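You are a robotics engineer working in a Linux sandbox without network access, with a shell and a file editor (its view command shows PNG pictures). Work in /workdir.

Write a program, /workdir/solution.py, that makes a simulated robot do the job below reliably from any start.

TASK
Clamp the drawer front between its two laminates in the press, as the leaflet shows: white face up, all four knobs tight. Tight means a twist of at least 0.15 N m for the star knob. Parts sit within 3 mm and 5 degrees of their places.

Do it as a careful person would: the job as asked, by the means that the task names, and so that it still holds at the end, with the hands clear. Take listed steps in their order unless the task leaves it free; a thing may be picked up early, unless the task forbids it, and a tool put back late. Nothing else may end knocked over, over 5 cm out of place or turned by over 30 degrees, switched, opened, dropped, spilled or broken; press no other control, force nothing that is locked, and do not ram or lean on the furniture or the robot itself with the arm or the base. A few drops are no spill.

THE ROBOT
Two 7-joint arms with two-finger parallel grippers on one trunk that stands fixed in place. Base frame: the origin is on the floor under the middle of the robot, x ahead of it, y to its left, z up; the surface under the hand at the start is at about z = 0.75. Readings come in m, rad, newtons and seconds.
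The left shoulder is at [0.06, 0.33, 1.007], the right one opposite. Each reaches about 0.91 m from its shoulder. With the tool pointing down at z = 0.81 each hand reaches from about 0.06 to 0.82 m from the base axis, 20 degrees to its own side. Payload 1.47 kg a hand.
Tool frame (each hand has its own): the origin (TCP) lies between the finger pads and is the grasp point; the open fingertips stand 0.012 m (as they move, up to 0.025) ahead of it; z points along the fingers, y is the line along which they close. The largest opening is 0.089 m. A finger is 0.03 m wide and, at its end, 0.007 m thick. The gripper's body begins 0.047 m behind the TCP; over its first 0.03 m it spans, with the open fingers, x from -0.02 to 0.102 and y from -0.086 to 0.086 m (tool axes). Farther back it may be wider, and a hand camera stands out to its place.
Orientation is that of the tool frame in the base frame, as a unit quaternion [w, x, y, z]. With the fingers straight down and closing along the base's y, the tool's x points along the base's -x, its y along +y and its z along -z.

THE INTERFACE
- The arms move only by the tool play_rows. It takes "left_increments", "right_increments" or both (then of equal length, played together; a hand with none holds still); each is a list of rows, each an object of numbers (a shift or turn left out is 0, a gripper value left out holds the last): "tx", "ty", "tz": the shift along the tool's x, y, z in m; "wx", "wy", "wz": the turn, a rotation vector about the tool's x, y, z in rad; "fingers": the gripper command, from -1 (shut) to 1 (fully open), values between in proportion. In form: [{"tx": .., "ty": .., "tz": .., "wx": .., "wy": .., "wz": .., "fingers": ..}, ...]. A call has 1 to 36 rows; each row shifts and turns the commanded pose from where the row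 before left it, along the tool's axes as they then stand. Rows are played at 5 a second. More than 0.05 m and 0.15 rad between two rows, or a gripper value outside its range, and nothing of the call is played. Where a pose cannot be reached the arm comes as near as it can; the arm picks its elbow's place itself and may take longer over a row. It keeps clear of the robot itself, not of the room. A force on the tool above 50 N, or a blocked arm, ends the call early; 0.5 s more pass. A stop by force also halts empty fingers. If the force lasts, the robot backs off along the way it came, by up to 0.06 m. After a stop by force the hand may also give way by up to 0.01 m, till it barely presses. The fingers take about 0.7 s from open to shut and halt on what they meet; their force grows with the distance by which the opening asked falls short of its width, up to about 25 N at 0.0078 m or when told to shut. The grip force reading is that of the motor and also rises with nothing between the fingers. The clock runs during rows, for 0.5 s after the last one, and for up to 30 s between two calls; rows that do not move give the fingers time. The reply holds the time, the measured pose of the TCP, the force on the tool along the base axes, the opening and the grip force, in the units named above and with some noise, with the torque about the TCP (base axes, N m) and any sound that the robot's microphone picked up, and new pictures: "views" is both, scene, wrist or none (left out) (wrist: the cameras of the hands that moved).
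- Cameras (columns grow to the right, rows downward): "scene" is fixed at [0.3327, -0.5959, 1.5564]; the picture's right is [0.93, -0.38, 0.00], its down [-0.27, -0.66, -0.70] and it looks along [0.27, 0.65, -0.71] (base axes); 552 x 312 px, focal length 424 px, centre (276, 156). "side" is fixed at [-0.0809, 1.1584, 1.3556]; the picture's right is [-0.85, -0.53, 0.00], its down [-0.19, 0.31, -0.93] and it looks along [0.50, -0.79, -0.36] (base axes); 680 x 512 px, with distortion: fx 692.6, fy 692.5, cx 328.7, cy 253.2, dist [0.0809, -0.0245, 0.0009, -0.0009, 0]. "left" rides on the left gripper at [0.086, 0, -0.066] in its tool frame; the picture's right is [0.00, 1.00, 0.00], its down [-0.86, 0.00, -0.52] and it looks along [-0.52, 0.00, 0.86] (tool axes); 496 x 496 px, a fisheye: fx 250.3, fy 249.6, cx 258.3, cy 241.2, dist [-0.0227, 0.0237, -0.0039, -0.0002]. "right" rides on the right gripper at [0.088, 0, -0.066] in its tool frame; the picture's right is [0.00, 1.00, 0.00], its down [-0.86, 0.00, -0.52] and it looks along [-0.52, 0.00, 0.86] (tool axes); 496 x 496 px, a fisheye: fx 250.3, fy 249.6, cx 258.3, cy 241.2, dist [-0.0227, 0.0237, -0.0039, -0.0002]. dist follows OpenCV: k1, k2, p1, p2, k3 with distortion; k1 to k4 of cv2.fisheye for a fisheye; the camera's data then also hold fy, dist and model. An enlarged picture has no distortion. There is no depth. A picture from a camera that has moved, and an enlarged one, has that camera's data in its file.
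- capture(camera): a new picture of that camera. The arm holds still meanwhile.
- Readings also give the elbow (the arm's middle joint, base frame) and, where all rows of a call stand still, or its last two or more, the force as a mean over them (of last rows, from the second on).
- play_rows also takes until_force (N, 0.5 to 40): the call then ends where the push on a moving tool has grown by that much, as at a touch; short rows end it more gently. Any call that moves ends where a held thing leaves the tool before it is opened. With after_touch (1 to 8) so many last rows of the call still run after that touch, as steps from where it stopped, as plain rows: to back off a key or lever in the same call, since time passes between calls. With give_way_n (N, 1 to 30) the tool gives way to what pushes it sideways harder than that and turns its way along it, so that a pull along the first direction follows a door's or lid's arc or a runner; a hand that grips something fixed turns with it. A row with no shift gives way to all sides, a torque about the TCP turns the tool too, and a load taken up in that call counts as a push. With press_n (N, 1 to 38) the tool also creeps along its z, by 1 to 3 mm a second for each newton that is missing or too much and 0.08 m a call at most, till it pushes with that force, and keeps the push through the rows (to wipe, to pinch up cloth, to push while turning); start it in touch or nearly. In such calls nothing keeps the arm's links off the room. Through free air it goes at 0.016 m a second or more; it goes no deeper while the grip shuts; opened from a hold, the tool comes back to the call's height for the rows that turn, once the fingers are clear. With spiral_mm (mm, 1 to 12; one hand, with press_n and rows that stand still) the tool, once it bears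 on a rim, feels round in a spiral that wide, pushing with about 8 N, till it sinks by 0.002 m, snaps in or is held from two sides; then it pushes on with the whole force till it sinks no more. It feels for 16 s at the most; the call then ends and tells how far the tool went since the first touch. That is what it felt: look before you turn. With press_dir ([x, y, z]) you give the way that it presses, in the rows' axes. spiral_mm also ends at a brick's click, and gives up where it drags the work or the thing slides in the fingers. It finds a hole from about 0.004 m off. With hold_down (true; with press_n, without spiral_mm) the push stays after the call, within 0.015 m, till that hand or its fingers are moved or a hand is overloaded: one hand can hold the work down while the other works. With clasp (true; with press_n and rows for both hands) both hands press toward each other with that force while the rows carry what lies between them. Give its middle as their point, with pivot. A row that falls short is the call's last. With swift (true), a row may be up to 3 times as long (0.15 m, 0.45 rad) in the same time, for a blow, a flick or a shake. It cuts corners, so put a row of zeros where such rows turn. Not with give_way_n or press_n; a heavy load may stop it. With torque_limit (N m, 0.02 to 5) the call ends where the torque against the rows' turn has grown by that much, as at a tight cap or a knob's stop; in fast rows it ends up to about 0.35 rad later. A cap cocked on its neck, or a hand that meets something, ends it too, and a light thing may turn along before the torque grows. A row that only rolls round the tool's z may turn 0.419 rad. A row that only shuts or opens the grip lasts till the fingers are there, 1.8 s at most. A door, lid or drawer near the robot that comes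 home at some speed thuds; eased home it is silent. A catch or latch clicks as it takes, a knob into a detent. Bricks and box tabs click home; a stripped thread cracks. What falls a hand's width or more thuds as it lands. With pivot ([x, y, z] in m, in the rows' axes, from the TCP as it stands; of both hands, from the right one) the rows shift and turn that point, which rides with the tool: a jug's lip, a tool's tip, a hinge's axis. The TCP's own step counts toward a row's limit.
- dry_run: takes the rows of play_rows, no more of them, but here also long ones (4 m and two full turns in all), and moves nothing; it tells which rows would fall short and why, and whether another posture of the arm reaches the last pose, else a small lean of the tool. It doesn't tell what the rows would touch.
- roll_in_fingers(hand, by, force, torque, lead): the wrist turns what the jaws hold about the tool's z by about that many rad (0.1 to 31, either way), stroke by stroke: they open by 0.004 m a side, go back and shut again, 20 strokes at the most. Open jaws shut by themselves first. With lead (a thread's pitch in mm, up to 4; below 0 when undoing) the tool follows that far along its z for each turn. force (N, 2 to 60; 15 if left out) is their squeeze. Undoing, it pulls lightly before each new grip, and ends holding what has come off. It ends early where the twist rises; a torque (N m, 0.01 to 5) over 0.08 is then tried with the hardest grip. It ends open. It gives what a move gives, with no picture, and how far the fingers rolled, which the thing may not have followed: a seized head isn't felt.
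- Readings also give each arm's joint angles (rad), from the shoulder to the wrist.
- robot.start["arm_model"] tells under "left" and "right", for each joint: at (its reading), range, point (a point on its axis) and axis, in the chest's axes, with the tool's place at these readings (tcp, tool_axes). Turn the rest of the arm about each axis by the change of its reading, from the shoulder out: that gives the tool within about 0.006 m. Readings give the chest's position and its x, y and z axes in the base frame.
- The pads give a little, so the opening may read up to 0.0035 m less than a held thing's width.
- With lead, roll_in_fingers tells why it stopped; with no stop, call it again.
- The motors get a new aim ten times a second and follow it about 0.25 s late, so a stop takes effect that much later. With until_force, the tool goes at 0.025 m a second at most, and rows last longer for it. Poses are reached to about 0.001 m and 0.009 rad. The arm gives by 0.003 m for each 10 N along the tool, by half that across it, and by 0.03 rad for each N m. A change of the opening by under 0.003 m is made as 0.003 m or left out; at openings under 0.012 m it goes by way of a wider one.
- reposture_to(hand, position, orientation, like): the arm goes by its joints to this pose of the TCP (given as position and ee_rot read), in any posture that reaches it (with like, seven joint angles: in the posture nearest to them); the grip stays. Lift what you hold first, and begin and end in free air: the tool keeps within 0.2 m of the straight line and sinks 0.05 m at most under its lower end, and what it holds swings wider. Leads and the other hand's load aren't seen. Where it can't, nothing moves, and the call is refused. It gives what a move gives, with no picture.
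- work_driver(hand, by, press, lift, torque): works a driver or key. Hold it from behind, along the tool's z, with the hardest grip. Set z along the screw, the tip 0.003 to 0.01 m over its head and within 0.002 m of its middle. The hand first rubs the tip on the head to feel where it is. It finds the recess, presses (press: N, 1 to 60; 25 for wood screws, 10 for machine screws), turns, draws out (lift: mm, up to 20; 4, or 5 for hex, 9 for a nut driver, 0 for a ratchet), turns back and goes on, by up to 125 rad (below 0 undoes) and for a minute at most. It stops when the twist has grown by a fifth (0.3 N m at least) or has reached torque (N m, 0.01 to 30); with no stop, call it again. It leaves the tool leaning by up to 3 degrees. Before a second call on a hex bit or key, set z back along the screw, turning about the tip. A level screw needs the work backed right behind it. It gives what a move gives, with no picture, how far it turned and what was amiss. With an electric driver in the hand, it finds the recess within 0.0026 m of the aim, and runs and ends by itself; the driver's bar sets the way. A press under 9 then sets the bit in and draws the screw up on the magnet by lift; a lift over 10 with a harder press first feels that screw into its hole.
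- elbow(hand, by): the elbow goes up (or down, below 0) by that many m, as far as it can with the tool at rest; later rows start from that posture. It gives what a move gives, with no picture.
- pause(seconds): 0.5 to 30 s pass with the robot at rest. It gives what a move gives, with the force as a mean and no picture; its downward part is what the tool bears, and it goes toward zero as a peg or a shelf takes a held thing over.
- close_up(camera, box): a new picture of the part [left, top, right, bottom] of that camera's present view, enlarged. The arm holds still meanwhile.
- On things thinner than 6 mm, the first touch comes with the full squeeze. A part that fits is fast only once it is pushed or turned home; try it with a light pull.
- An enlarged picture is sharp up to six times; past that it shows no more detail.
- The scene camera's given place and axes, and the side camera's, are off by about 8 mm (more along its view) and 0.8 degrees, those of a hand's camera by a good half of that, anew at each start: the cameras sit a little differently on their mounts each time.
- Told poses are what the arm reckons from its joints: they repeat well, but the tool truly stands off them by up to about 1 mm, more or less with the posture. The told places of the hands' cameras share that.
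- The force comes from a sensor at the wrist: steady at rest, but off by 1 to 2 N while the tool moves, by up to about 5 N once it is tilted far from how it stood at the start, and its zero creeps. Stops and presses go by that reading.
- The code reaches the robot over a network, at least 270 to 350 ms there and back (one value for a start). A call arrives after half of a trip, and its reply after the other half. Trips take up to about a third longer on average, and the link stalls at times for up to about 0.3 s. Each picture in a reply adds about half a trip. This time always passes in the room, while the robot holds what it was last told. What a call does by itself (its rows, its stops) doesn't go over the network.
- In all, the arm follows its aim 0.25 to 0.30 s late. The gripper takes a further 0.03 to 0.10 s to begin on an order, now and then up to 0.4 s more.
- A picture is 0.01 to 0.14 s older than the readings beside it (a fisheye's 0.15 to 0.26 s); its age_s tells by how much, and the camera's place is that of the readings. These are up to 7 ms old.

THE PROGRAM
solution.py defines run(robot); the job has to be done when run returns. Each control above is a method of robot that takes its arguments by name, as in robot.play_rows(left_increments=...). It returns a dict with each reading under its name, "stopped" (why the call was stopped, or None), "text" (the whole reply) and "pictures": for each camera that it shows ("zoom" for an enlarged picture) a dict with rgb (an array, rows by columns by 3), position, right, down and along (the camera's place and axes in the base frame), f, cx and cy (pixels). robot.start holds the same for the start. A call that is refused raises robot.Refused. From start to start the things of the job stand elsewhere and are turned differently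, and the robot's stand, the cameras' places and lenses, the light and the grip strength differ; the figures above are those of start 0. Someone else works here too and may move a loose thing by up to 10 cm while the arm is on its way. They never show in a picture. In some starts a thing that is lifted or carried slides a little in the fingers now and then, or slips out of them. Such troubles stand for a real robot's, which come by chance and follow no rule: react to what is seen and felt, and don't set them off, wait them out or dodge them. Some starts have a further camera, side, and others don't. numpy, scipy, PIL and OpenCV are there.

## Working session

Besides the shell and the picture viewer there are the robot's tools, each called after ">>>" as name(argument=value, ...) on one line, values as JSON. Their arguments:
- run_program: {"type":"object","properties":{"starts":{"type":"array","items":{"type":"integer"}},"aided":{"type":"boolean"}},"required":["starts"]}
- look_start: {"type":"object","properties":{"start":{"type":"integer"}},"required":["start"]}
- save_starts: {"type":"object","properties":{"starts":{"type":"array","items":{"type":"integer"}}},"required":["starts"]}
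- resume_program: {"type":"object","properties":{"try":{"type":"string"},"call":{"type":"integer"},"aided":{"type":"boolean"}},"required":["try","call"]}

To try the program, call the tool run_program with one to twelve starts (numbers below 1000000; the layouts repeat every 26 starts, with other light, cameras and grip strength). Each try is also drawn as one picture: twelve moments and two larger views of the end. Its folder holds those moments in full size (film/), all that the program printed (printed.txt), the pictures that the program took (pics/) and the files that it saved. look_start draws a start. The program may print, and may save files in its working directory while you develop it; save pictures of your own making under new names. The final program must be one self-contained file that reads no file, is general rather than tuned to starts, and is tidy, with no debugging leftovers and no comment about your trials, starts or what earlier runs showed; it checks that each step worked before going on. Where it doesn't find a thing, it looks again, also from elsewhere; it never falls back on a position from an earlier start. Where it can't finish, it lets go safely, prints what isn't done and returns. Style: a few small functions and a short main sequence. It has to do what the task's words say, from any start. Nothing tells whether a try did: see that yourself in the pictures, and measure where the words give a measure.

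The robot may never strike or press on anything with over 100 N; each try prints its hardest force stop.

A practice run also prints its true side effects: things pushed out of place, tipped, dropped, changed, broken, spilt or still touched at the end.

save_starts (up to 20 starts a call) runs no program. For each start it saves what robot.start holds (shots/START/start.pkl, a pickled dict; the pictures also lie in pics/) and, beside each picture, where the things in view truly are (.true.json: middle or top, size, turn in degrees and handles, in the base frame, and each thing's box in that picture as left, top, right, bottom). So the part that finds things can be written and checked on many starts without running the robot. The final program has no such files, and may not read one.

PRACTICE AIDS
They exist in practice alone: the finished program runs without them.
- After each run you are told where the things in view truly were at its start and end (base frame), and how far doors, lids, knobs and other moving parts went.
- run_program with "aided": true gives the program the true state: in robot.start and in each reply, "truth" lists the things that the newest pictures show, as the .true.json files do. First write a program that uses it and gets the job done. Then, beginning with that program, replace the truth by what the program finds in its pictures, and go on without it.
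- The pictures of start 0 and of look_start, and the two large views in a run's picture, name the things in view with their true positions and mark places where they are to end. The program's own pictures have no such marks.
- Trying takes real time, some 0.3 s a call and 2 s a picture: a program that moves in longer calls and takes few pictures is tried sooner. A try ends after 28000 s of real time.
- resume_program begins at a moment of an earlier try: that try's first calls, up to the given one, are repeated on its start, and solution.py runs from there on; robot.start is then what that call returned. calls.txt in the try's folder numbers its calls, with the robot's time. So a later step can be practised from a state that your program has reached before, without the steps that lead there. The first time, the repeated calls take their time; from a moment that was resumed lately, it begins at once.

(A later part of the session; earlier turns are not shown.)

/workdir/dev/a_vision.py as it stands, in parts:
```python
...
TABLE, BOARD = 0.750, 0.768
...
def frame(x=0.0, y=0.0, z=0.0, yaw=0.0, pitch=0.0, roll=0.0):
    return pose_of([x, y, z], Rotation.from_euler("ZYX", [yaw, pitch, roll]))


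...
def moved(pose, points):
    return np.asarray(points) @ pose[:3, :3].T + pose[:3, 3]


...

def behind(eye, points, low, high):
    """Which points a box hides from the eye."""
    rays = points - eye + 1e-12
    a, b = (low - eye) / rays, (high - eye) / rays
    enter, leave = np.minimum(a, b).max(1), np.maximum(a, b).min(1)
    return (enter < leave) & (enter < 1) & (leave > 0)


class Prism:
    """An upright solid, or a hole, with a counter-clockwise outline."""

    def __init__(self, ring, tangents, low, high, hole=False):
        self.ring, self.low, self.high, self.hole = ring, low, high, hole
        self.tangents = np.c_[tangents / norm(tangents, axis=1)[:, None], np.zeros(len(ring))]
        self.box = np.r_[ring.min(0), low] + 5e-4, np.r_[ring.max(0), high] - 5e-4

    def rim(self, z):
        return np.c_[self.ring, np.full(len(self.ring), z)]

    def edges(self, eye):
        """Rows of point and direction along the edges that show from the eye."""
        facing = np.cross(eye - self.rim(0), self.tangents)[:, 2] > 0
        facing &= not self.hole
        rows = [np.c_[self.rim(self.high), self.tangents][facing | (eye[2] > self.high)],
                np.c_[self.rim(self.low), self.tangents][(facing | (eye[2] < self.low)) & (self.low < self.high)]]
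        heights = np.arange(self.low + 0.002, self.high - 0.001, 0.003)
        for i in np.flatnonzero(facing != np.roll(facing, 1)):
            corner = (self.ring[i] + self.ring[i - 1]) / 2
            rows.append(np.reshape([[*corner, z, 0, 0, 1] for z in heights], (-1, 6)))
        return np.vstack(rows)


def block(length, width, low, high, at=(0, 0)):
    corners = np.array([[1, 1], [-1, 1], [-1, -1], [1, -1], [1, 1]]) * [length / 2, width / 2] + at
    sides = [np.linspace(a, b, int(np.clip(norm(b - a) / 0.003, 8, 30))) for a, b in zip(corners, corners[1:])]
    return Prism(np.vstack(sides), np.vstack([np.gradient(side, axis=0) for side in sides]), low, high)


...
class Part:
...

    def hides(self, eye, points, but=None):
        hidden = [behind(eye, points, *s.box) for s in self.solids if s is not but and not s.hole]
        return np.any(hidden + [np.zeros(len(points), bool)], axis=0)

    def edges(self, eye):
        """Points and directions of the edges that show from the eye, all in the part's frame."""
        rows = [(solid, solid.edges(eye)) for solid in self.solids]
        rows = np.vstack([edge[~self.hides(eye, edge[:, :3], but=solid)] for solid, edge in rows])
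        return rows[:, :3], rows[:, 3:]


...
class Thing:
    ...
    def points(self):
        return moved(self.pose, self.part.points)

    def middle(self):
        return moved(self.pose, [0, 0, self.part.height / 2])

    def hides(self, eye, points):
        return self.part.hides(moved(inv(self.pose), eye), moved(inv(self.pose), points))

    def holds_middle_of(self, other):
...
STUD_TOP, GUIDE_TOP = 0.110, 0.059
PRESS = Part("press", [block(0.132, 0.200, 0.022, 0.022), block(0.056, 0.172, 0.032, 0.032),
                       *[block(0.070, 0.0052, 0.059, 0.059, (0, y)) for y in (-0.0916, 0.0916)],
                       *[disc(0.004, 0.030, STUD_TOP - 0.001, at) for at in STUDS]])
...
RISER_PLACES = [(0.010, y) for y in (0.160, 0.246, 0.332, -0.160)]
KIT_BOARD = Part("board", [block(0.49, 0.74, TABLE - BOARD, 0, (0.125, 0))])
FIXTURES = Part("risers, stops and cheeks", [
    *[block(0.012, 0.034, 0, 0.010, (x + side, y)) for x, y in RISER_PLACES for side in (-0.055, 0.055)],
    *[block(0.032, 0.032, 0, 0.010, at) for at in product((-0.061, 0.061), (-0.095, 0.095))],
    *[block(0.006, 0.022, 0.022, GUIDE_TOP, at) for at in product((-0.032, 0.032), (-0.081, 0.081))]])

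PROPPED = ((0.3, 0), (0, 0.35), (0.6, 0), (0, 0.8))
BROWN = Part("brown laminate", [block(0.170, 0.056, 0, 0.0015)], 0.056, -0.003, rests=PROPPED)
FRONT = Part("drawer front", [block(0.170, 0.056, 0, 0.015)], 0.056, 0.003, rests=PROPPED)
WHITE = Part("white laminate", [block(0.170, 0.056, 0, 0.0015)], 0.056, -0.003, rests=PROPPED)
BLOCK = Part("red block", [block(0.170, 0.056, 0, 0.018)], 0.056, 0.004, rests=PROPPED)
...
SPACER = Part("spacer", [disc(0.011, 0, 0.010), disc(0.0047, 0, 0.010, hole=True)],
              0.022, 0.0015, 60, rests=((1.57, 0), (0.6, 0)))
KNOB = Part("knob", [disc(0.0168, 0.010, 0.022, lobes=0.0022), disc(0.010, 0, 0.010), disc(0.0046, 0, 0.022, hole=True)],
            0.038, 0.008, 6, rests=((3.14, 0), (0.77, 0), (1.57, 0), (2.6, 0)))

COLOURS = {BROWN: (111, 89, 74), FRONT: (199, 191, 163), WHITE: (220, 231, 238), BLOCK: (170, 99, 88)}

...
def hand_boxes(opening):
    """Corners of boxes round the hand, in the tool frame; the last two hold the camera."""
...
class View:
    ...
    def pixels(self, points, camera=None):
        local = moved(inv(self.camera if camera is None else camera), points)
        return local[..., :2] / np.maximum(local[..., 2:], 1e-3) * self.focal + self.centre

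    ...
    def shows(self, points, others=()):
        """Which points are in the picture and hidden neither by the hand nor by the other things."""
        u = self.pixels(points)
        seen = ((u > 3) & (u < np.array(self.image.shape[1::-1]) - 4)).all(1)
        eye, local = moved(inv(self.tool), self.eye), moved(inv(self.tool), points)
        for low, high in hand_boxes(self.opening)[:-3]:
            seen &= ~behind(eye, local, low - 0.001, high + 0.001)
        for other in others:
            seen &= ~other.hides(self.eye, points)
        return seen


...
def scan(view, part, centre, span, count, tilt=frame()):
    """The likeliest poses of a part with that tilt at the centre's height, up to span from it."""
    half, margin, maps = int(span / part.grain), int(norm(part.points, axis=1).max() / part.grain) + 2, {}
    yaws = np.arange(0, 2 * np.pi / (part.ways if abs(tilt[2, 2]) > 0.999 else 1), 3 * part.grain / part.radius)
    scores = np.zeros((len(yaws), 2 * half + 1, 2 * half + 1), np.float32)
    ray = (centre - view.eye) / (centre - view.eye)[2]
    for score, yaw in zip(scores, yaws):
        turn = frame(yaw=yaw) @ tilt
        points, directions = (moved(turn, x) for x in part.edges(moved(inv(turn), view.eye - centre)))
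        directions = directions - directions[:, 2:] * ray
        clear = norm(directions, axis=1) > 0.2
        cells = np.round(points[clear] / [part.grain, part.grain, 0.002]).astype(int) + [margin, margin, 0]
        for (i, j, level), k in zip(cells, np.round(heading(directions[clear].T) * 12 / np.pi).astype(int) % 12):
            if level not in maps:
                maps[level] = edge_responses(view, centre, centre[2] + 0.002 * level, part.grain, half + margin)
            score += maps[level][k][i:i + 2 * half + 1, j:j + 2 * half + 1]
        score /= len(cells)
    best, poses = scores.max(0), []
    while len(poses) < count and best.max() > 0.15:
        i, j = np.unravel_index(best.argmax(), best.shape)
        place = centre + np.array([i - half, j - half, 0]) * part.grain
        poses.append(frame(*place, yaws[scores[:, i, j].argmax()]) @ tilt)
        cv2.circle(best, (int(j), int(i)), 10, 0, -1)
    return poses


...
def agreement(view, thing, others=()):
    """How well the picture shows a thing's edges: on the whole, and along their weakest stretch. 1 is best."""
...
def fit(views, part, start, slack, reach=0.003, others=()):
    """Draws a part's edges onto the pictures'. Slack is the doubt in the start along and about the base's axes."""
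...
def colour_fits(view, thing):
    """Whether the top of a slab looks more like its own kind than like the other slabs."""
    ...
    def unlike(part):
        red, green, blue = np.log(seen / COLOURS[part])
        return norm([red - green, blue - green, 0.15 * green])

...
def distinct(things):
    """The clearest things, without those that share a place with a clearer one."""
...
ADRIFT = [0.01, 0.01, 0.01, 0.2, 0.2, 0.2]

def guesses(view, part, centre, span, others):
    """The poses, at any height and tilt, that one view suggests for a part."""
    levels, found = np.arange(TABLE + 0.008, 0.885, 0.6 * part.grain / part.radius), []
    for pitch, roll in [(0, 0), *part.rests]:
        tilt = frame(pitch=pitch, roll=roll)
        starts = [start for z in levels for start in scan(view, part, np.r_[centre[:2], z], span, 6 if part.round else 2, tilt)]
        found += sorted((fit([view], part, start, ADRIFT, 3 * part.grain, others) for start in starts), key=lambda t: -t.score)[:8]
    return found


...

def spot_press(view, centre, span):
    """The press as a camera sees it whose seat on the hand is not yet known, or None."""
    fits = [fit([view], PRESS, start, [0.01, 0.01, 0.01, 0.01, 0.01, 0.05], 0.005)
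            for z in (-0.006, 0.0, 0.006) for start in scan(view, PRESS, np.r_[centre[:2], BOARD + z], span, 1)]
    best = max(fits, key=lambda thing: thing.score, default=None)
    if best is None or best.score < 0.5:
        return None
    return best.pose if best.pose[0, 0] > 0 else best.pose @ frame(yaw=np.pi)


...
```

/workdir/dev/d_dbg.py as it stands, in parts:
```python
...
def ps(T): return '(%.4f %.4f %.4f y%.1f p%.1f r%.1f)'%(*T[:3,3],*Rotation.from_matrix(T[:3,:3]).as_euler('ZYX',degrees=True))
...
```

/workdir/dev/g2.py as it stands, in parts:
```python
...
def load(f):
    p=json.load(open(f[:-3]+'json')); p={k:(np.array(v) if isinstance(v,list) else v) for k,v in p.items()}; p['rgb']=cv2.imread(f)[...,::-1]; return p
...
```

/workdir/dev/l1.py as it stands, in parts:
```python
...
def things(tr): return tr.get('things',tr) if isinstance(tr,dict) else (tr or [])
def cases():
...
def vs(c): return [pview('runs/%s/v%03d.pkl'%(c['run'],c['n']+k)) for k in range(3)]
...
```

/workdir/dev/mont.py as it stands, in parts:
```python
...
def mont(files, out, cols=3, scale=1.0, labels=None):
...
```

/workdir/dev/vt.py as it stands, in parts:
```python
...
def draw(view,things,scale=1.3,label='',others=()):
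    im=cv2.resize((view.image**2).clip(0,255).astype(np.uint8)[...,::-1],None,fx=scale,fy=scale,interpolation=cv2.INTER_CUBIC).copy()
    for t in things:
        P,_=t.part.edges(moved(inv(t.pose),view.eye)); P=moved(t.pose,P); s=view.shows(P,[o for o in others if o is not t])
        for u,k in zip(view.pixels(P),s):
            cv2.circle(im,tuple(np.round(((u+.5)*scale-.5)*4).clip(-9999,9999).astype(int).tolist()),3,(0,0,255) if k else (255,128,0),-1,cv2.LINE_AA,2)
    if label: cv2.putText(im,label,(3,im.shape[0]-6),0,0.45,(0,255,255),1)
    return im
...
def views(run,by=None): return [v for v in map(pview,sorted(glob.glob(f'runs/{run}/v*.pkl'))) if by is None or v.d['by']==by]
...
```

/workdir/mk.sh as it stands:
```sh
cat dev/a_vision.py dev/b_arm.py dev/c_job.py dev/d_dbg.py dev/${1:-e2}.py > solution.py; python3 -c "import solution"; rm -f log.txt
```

```bash
cd /workdir && rm -rf dev_bak2 && cp -r dev dev_bak2 && python3 - <<'E'
s=open('dev/a_vision.py').read()
def rep(a,b):
    global s
    assert s.count(a)==1,(s.count(a),a)
    s=s.replace(a,b)
def between(a,b,new):
    global s
    i=s.index(a); j=s.index(b,i); s=s[:i]+new+s[j:]
between('def behind(','class Prism','''def tilt_of(pose):
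    """A pose's rotation without its turn about the vertical."""
    _, pitch, roll = Rotation.from_matrix(pose[:3, :3]).as_euler("ZYX")
    return frame(pitch=pitch, roll=roll)


def behind(eye, points, boxes):
    """Which points are hidden from the eye by any of the boxes, each given by two corners."""
    a, b = (boxes - eye).transpose(1, 2, 0)[..., None] / (points - eye + 1e-12).T[:, None]
    enter, leave = np.minimum(a, b).max(0), np.maximum(a, b).min(0)
    return ((enter < leave) & (enter < 1) & (leave > 0)).any(0)


''')
rep('''        self.box = np.r_[ring.min(0), low] + 5e-4, np.r_[ring.max(0), high] - 5e-4
''','''        self.box = [np.r_[ring.min(0), low] + 5e-4, np.r_[ring.max(0), high] - 5e-4]
''')
between('    def hides(self, eye, points, but=None):','    def edges(self, eye):\n        """Points and dir','''    def boxes(self, but=None):
        return np.reshape([solid.box for solid in self.solids if solid is not but and not solid.hole], (-1, 2, 3))

''')
rep('edge[~self.hides(eye, edge[:, :3], but=solid)]','edge[~behind(eye, edge[:, :3], self.boxes(but=solid))]')
rep('''        return self.part.hides(moved(inv(self.pose), eye), moved(inv(self.pose), points))
''','''        return behind(moved(inv(self.pose), eye), moved(inv(self.pose), points), self.part.boxes())

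    def cuts(self, other, depth):
        """Whether the other thing reaches deeper than that into this one."""
        local, boxes = moved(inv(self.pose), other.points())[:, None], self.part.boxes()
        return ((local > boxes[:, 0] + depth) & (local < boxes[:, 1] - depth)).all(2).any()
''')
between('KIT_BOARD =','PROPPED =','''FIXTURES = Part("bench, board, press, risers and corner stops", [
    block(2, 2, -0.1, TABLE - BOARD), block(0.49, 0.74, -0.1, 0, (0.125, 0)),
    block(0.132, 0.200, 0, 0.022), block(0.056, 0.172, 0, 0.032), *PRESS.solids[4:],
    *[block(0.070, 0.005, 0.022, GUIDE_TOP, (0, y)) for y in (-0.0916, 0.0916)],
    *[block(0.006, 0.022, 0.022, GUIDE_TOP, at) for at in product((-0.032, 0.032), (-0.081, 0.081))],
    *[block(0.012, 0.034, 0, 0.010, (x + side, y)) for x, y in RISER_PLACES for side in (-0.055, 0.055)],
    *[block(0.032, 0.032, 0, 0.010, at) for at in product((-0.061, 0.061), (-0.095, 0.095))]])

''')
rep('COLOURS = {BROWN: (111, 89, 74), FRONT: (199, 191, 163), WHITE: (220, 231, 238), BLOCK: (170, 99, 88)}','COLOURS = {BROWN: (100, 80, 66), FRONT: (194, 186, 159), WHITE: (205, 217, 226), BLOCK: (165, 103, 93)}')
rep('0.15 * green','0.25 * green')
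between("        for low, high in hand_boxes(self.opening)[:-3]:","        for other in others:","        seen &= ~behind(eye, local, hand_boxes(self.opening)[:-3] + [[-0.001], [0.001]])\n")
rep('''        turn = frame(yaw=yaw) @ tilt
''','''        turn = frame(yaw=yaw) @ tilt
        if abs(ray @ turn[:3, 2]) < 0.2 * part.round:    # a ring seen edge-on is like any two lines
            continue
''')
between('def guesses(','def spot_press','''def guesses(view, part, tilt, centre, span, others):
    """The likeliest poses, at any height and near that tilt, that one view suggests for a part."""
    levels = BOARD - moved(tilt, part.points)[:, 2].min() + np.arange(-0.018, 0.1, 0.018 if part.round else 0.009)
    found = [fit([view], part, start, ADRIFT, 3 * part.grain, others) for z in levels
             for start in scan(view, part, np.r_[centre[:2], z], span, 6 if part.round else 2, tilt)]
    return distinct([thing for thing in found if thing.score > 0.45 and plausible(thing, [view], others)])[:6]


def plausible(thing, views, others):
    return all(colour_fits(view, thing) for view in views[:1]) and not any(other.cuts(thing, 0.003) for other in others)


def triangulate(views, guess, eye, others):
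    """Slides a guess along its line of sight to where the views agree, and fits it to them all."""
    ray = (guess.middle() - eye) / norm(guess.middle() - eye)
    slid = [Thing(guess.part, frame(*step * ray) @ guess.pose) for step in np.arange(-0.036, 0.037, 0.002)]
    start = max(slid, key=lambda thing: sum(agreement(view, thing, others)[0] for view in views if view.eye is not eye))
    return fit(views, guess.part, start.pose, ADRIFT, 3 * guess.part.grain, others)


def locate(views, part, centre, span, others):
    """Things of one part in any pose round the centre, the clearest first."""
    found = [triangulate(views, guess, view.eye, others) for view, (pitch, roll) in product(views, [(0, 0), *part.rests])
             for guess in guesses(view, part, frame(pitch=pitch, roll=roll), centre, span, others)]
    for thing in found:
        thing.score = np.mean([agreement(view, thing, others) for view in views])
    return distinct([thing for thing in found if thing.score > 0.3 and plausible(thing, views, others)])


''')
open('dev/a_vision.py','w').write(s)
E
cat > dev/l2.py <<'E'
from l1 import *
C=[c for c in cases() if 10<c['tilt']<170 or (c['tilt']>170 and c['part'] is KNOB) or (c['rel'][2]>0.02 and c['part'] is not KNOB and c['rel'][2]<0.085)]
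def lab(t,c,tr):
    tilt=np.degrees(np.arccos(t.pose[2,2].clip(-1,1)))
    for x in tr:
        if norm(t.middle()-x['centre'])<0.004:
            ok=min(abs(a-x['tilt']) for a in ((tilt,) if c['part'] is KNOB else (tilt,180-tilt)))<12
            return ('TGT' if norm(np.array(x['centre'])-c['c'])<0.003 else 'oth')+('' if ok else '?')
    return 'FP'
if __name__=='__main__':
    k=int(sys.argv[1])
    for c in [c for c in C if len(sys.argv)<3 or c['part'].name==sys.argv[2]][k::2]:
        W=vs(c); others=[Thing(FIXTURES,c['press'])]+c['stack']; t0=time.time()
        T=locate(W,c['part'],c['c']+[0.015,0.015,0],0.10,others)
        tr=[t for w in W for t in things(w.d['truth']) if KEY[c['part']] in t['name']]
        print(c['run'][9:],c['n'],c['part'].name,c['rel'],c['tilt'],'%.0fs'%(time.time()-t0),['%s %.2f'%(lab(t,c,tr),t.score) for t in T if lab(t,c,tr)!='oth'][:5],flush=True)
E
export OMP_NUM_THREADS=1; (python3 dev/l2.py 0 spacer > /tmp/o0 2>&1 &) ; timeout 570 python3 dev/l2.py 1 spacer; sleep 20; cat /tmp/o0
```

```text
10 53 spacer [0.012 0.017 0.073] 0.0 40s ['TGT 0.81']
11 55 spacer [ 0.139 -0.257  0.01 ] 90.0 43s ['FP 0.34']
18 58 spacer [0.049 0.045 0.033] 0.0 40s ['TGT 0.66']
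3 65 spacer [0.042 0.023 0.027] 0.0 43s ['TGT 0.46']
4 66 spacer [-0.014 -0.167  0.01 ] 90.0 43s ['FP 0.49', 'FP 0.30']
9 56 spacer [ 0.004 -0.136  0.033] 0.0 42s ['TGT 0.82', 'FP 0.43']
9 66 spacer [-0.006 -0.121  0.01 ] 90.0 42s ['TGT 0.50']
1 65 spacer [ 0.103 -0.033  0.01 ] 90.0 42s ['FP 0.40', 'TGT 0.38']
10 63 spacer [0.049 0.046 0.033] 0.0 41s ['TGT 0.68', 'FP 0.34']
18 48 spacer [-0.044  0.032  0.032] 90.0 37s []
18 63 spacer [ 0.049 -0.046  0.033] 0.0 41s ['TGT 0.70']
3 70 spacer [ 0.069 -0.287  0.01 ] 90.0 45s ['FP 0.48', 'TGT 0.42', 'FP 0.34', 'FP 0.32']
4 71 spacer [0.049 0.045 0.033] 0.0 41s ['TGT 0.67']
9 61 spacer [ 0.042 -0.059  0.03 ] 21.0 43s []
```

```bash
cd /workdir && cat > dev/l4.py <<'E'
from l2 import *
ims=[]
for c in C:
    if c['part'] is SPACER and c['tilt']>15:
        W=vs(c); others=[Thing(FIXTURES,c['press'])]+c['stack']
        best=max((fit(W,SPACER,frame(*c['c'],y,np.radians(c['tilt']))@frame(z=-0.005),ADRIFT,0.002,others) for y in np.arange(0,6.28 if c['tilt']<80 else 3.14,0.26)),key=lambda t:t.score)
        print(c['run'],c['n'],ps(best.pose),(best.middle()-c['c']).round(4),np.round([agreement(v,best,others) for v in W],2).tolist(),plausible(best,W,others))
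        for v in W:
            u=(v.pixels(c['c'])*3).round().astype(int); im=draw(v,[best],3,'',others)
            ims.append(cv2.copyMakeBorder(im,200,200,200,200,0)[u[1]+80:u[1]+320,u[0]+80:u[0]+320])
mont(ims,'v/m1.png',6,1)
E
python3 dev/l4.py
```

```text
020_start1 65 0.7018 0.0287 0.7788 yaw 154.0 p 88.0 r 2.6 [-0.0006 -0.0005  0.0009] [[0.63, 0.19], [0.67, 0.36], [0.54, 0.03]] True
020_start11 55 0.7385 -0.0463 0.7773 yaw -71.1 p 88.9 r 167.0 [ 0.0012  0.0003 -0.0008] [[0.63, 0.11], [0.6, 0.14], [0.59, 0.21]] True
020_start18 48 0.5507 0.1924 0.8005 yaw 38.2 p 89.3 r -66.9 [-0.0008  0.0003  0.0006] [[0.77, 0.48], [0.53, 0.06], [0.62, 0.45]] True
020_start3 70 0.6690 -0.1717 0.7777 yaw -125.1 p 88.6 r 48.2 [ 0.     -0.0004 -0.0003] [[0.56, -0.02], [0.7, 0.17], [0.68, 0.46]] True
020_start4 66 0.5853 -0.1037 0.7800 yaw 2.2 p 88.8 r -160.5 [-0.0008  0.0003  0.0019] [[0.64, 0.05], [0.6, 0.34], [0.74, 0.54]] True
020_start9 61 0.6368 0.0556 0.7944 yaw -92.0 p 20.8 r 0.1 [ 0.0001 -0.0012  0.0011] [[0.62, -0.17], [0.65, 0.03], [0.34, -0.13]] True
020_start9 66 0.5873 -0.0126 0.7793 yaw -88.4 p 88.4 r -163.1 [ 0.     -0.0008  0.0011] [[0.75, 0.4], [0.69, 0.36], [0.52, 0.1]] True
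```

View /workdir/v/m1.png

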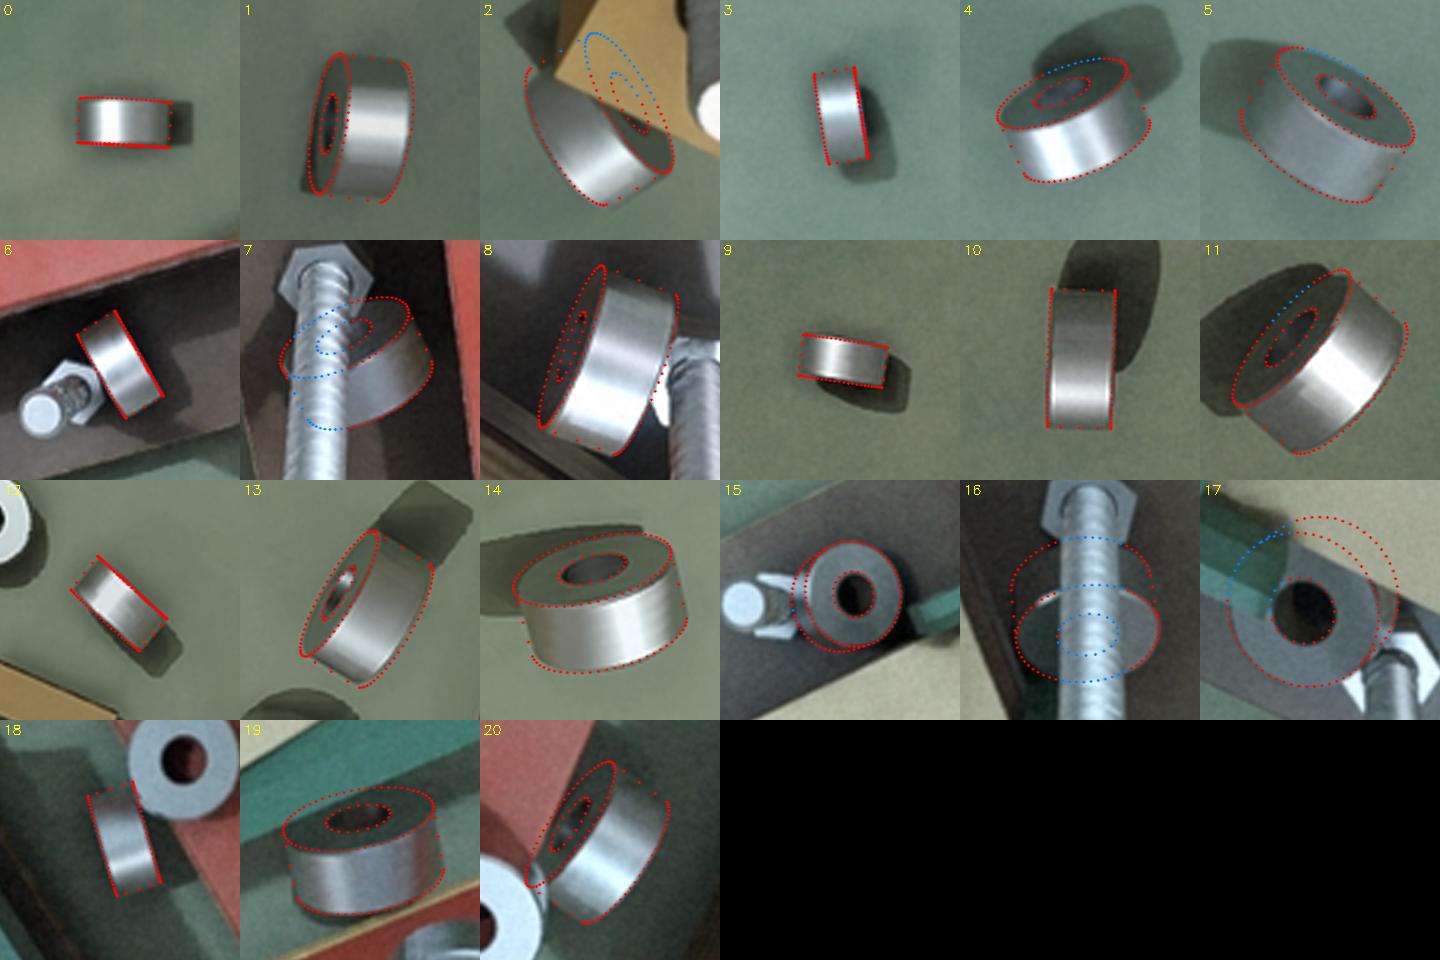

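```bash
cd /workdir && cat > dev/l5.py <<'E'
from l2 import *
for c in C:
    if c['part'] is SPACER and c['tilt']>80:
        W=vs(c); others=[Thing(FIXTURES,c['press'])]+c['stack']; out=[]
        for v in W:
            tilt=frame(pitch=1.57)
            z=min(BOARD+0.011+np.arange(-0.018,0.1,0.018),key=lambda z:abs(z-c['c'][2]))
            S=scan(v,SPACER,np.r_[c['c'][:2]+0.015,z],0.10,40,tilt)
            hit=[i for i,s in enumerate(S) if norm(Thing(SPACER,s).middle()-c['c'])<0.005]
            G=guesses(v,SPACER,tilt,c['c']+0.015,0.10,others)
            if hit:
                t=fit([v],SPACER,S[hit[0]],ADRIFT,0.0018,others); u=triangulate(W,t,v.eye,others)
                out.append((hit[0],round(float(t.score),2),(1e3*(t.middle()-c['c'])).round().tolist(),plausible(t,[v],others),'G%.2f'%G[-1].score if G else None,'tri %.2f %.0f'%(u.score,1e3*norm(u.middle()-c['c']))))
            else: out.append(None)
        print(c['run'],c['n'],*out,sep='\n    ')
E
python3 dev/l5.py
```

```text
020_start1
    65
    None
    (1, 0.65, [-0.0, -4.0, -5.0], False, 'G0.62', 'tri 0.59 1')
    (24, 0.62, [3.0, 1.0, -6.0], False, 'G0.51', 'tri 0.61 1')
020_start11
    55
    None
    (0, 0.69, [2.0, 4.0, -8.0], False, 'G0.54', 'tri 0.61 1')
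    (6, 0.58, [4.0, -0.0, -5.0], False, 'G0.77', 'tri 0.61 1')
020_start18
    48
    None
    (32, 0.36, [2.0, -1.0, -6.0], False, 'G0.46', 'tri 0.31 26')
    (3, 0.63, [3.0, 3.0, -7.0], False, 'G0.45', 'tri 0.64 1')
020_start3
    70
    None
    (20, 0.31, [-2.0, -3.0, 6.0], True, 'G0.51', 'tri 0.17 18')
    (0, 0.7, [2.0, -2.0, -5.0], False, 'G0.50', 'tri 0.65 1')
020_start4
    66
    None
    (0, 0.55, [-2.0, 3.0, -5.0], False, 'G0.51', 'tri 0.65 2')
    (26, 0.77, [2.0, -1.0, -5.0], False, 'G0.77', 'tri 0.65 2')
020_start9
    66
    None
    (0, 0.73, [-1.0, -3.0, -4.0], False, 'G0.51', 'tri 0.65 1')
    (13, 0.44, [1.0, -1.0, -1.0], True, 'G0.59', 'tri 0.65 1')
```

```bash
cd /workdir && python3 - <<'E'
s=open('dev/a_vision.py').read()
def rep(a,b):
    global s
    assert s.count(a)==1,(s.count(a),a)
    s=s.replace(a,b)
rep('''    return distinct([thing for thing in found if thing.score > 0.45 and plausible(thing, [view], others)])[:6]
''','''    return distinct([thing for thing in found if thing.score > 0.45 and plausible(thing, view, others, 0.01)])[:8]
''')
rep('''def plausible(thing, views, others):
    return all(colour_fits(view, thing) for view in views[:1]) and not any(other.cuts(thing, 0.003) for other in others)
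''','''def plausible(thing, view, others, depth=0.003):
    return colour_fits(view, thing) and not any(other.cuts(thing, depth) for other in others)
''')
rep('plausible(thing, views, others)])','plausible(thing, views[0], others)])')
rep('span, 6 if part.round else 2, tilt)','span, 8 if part.round else 2, tilt)')
open('dev/a_vision.py','w').write(s)
E
export OMP_NUM_THREADS=1; (python3 dev/l2.py 0 spacer > /tmp/o0 2>&1 &) ; timeout 570 python3 dev/l2.py 1 spacer; sleep 20; cat /tmp/o0
```

```text
10 53 spacer [0.012 0.017 0.073] 0.0 47s ['TGT 0.81']
11 55 spacer [ 0.139 -0.257  0.01 ] 90.0 47s ['TGT 0.38', 'FP 0.33']
18 58 spacer [0.049 0.045 0.033] 0.0 45s ['TGT 0.66']
3 65 spacer [0.042 0.023 0.027] 0.0 50s ['TGT 0.46']
4 66 spacer [-0.014 -0.167  0.01 ] 90.0 51s ['FP 0.49', 'TGT 0.48', 'FP 0.30']
9 56 spacer [ 0.004 -0.136  0.033] 0.0 49s ['TGT 0.82', 'FP 0.43']
9 66 spacer [-0.006 -0.121  0.01 ] 90.0 49s ['TGT 0.48']
1 65 spacer [ 0.103 -0.033  0.01 ] 90.0 47s ['TGT 0.41', 'FP 0.40']
10 63 spacer [0.049 0.046 0.033] 0.0 46s ['TGT 0.68', 'FP 0.34']
18 48 spacer [-0.044  0.032  0.032] 90.0 40s ['TGT 0.47']
18 63 spacer [ 0.049 -0.046  0.033] 0.0 48s ['TGT 0.70', 'FP 0.32']
3 70 spacer [ 0.069 -0.287  0.01 ] 90.0 51s ['FP 0.48', 'TGT 0.44', 'FP 0.34']
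4 71 spacer [0.049 0.045 0.033] 0.0 48s ['TGT 0.67']
9 61 spacer [ 0.042 -0.059  0.03 ] 21.0 47s []
```

```bash
cd /workdir && grep -v settle runs/019_start53/log.txt | tail -42 | cut -c1-175; python3 - <<'E'
import pickle
d=pickle.load(open('/workdir/shots/0/start.pkl','rb'))
m=d['arm_model']['left']
print([j['range'] for j in m['joints']] if 'joints' in m else m)
E
cat runs/019_start53/printed.txt
```

```text
      stroke 4.79 z 0.8958 [-0.15, -0.12, 0.01] [-0.1, 0.5, -0.1] 0.038 
      stroke 4.80 z 0.8947 [0.03, 0.01, -0.04] [0.3, -0.6, -0.2] 0.0376 
TURN [ 0.048  -0.045   0.0953] (7, 0.39999999999999997, 0.15) None t1100
   lower take_knob left -0.2 xy [ 0.1 -0.7] [-0.3, 0.8, -0.1] 0.0504 
      stroke 3.81 z 0.8947 [-0.13, -0.08, -0.11] [0.5, 1.8, -0.2] 0.0368 stopped in row 11 (left hand): the torque grew by the amount asked; th
TURN [0.048  0.045  0.0946] (3, 0.39999999999999997, 0.15) 3.8080151102620965 t1117
   lower take_knob left -0.4 xy [-0.5 -0.1] [-0.3, 0.9, 0.0] 0.0508 
      stroke 3.85 z 0.8950 [-0.13, -0.05, -0.08] [-0.2, 0.5, 0.0] 0.0372 stopped in row 12 (left hand): the torque grew by the amount asked; th
TURN [-0.048  -0.045   0.0945] (3, 0.39999999999999997, 0.15) 3.8530200149883727 t1140
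   lower take_knob left 0.0 xy [0.7 0. ] [-0.5, 0.6, -0.1] 0.0512 
      stroke 4.29 z 0.8946 [0.01, -0.05, -0.16] [-1.0, 0.1, 0.1] 0.0368 stopped in row 13 (left hand): the torque grew by the amount asked; th
TURN [-0.048   0.045   0.0945] (3, 0.39999999999999997, 0.15) 4.290730034472311 t1160
   lower take_knob left 0.8 xy [0.9 0.3] [-0.3, 0.7, -0.3] 0.0508 
      stroke 3.94 z 0.8958 [-0.17, 0.01, -0.08] [-1.0, 0.7, 1.0] 0.0372 stopped in row 13 (left hand): the torque grew by the amount asked; th
TURN [ 0.048  -0.045   0.0945] (3, 0.39999999999999997, 0.15) 3.936778165268361 t1183
   lower take_knob left 0.3 xy [0.4 0.2] [0.1, 0.7, 0.0] 0.0512 
      stroke 0.83 z 0.8946 [-0.01, 0.1, -0.23] [1.4, 0.5, -0.3] 0.0376 stopped in row 12 (left hand): the torque grew by the amount asked; th
TURN [0.048  0.045  0.0944] (3, 0.08, 0.33) 0.825262218887401 t1206
   lower take_knob left 0.2 xy [0.5 0. ] [-0.3, 0.9, -0.3] 0.0508 
      stroke 0.95 z 0.8955 [0.02, 0.12, 0.24] [0.8, 0.4, 2.8] 0.038 
      stroke 0.43 z 0.8942 [-0.05, 0.12, -0.24] [0.4, 2.3, -0.1] 0.0376 stopped in row 8 (left hand): the torque grew by the amount asked; the
TURN [-0.048  -0.045   0.0943] (3, 0.08, 0.33) 1.3800451106269573 t1231
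   lower take_knob left -0.2 xy [-0.9  0.5] [0.0, 0.7, -0.1] 0.0512 
      stroke 0.95 z 0.8945 [-0.03, 0.03, 0.2] [5.3, -1.8, -0.3] 0.0368 
      stroke 0.16 z 0.8938 [-0.24, -0.34, -0.12] [-1.9, 2.3, 0.6] 0.0372 stopped in row 4 (left hand): the torque grew by the amount asked; the
TURN [-0.048   0.045   0.0942] (3, 0.08, 0.33) 1.116279517675804 t1261
   lower take_knob left 0.0 xy [-0.1  0. ] [-0.1, 0.8, -0.4] 0.0508 
      stroke 0.95 z 0.8945 [-0.16, 0.0, 0.27] [-2.2, -1.0, -0.2] 0.038 
      stroke 0.30 z 0.8939 [-0.21, 0.14, -0.13] [3.0, -0.1, -0.4] 0.0368 stopped in row 6 (left hand): the torque grew by the amount asked; the
TURN [ 0.048  -0.045   0.0943] (3, 0.08, 0.33) 1.254910294060168 t1286
   lower take_knob left 0.1 xy [ 0.4 -0.3] [-0.2, 1.1, -0.4] 0.0508 
      stroke 0.15 z 0.8946 [-0.22, 0.08, -0.04] [0.1, 0.2, -0.2] 0.0376 stopped in row 4 (left hand): the torque grew by the amount asked; the
TURN [0.048  0.045  0.0944] (3, 0.08, 0.33) 0.1483338863632797 t1301
   lower take_knob left -0.6 xy [0.1 0.2] [-0.1, 1.0, -0.4] 0.0504 
      stroke 0.08 z 0.8943 [-0.16, 0.0, -0.04] [-0.7, -1.0, -0.3] 0.0372 stopped in row 4 (left hand): the torque grew by the amount asked; the
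TURN [-0.048  -0.045   0.0943] (3, 0.08, 0.33) 0.08048845675392968 t1314
   lower take_knob left -0.5 xy [-0.1 -0.5] [0.0, 1.2, -0.3] 0.0512 
      stroke 0.11 z 0.8932 [-0.22, -0.04, -0.23] [0.3, 1.6, -0.2] 0.0368 stopped in row 4 (left hand): the torque grew by the amount asked; the
TURN [-0.048   0.045   0.0942] (3, 0.08, 0.33) 0.10515326289555471 t1329
   lower take_knob left -1.1 xy [0.4 0.2] [0.0, 1.0, 0.0] 0.0508 
      stroke 0.15 z 0.8944 [-0.16, 0.1, -0.31] [-1.6, 0.9, 1.1] 0.038 stopped in row 4 (left hand): the torque grew by the amount asked; the
TURN [ 0.048  -0.045   0.0942] (3, 0.08, 0.33) 0.1539914230057331 t1342
{'at': [1.26746, -0.37071, -0.83043, 2.08305, -0.27943, 1.32139, -2.59932], 'range': [[-3.05433, 3.05433], [-2.02458, 2.05949], [-3.05433, 3.05433], [-0.05236, 3.15905], [-3.05433, 3.05433], [-1.65806, 3.10669], [-3.05433, 3.05433]], 'point': [[0.06, 0.33, 0.0], [0.06, 0.33, 0.0], [0.0283, 0.4313, 0.2731], [0.0751, 0.4114, 0.2859], [0.3863, 0.249, 0.2746], [0.3863, 0.249, 0.2746], [0.4516, 0.2096, 0.1779]], 'axis': [[0.0, 0.0, -1.0], [0.9543, 0.2987, 0.0], [0.1082, -0.3458, -0.9321], [0.4383, 0.8581, -0.2674], [-0.8308, 0.5003, 0.2439], [0.5159, 0.8567, 0.0], [-0.0026, 0.0016, 1.0]], 'slides': [False, False, False, False, False, False, False], 'tcp': [0.452, 0.2093, 0.0281], 'tool_axes': [[-1.0, -0.0002, -0.0026], [-0.0002, 1.0, -0.0016], [0.0026, -0.0016, -1.0]]}
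tight
real 1098
```

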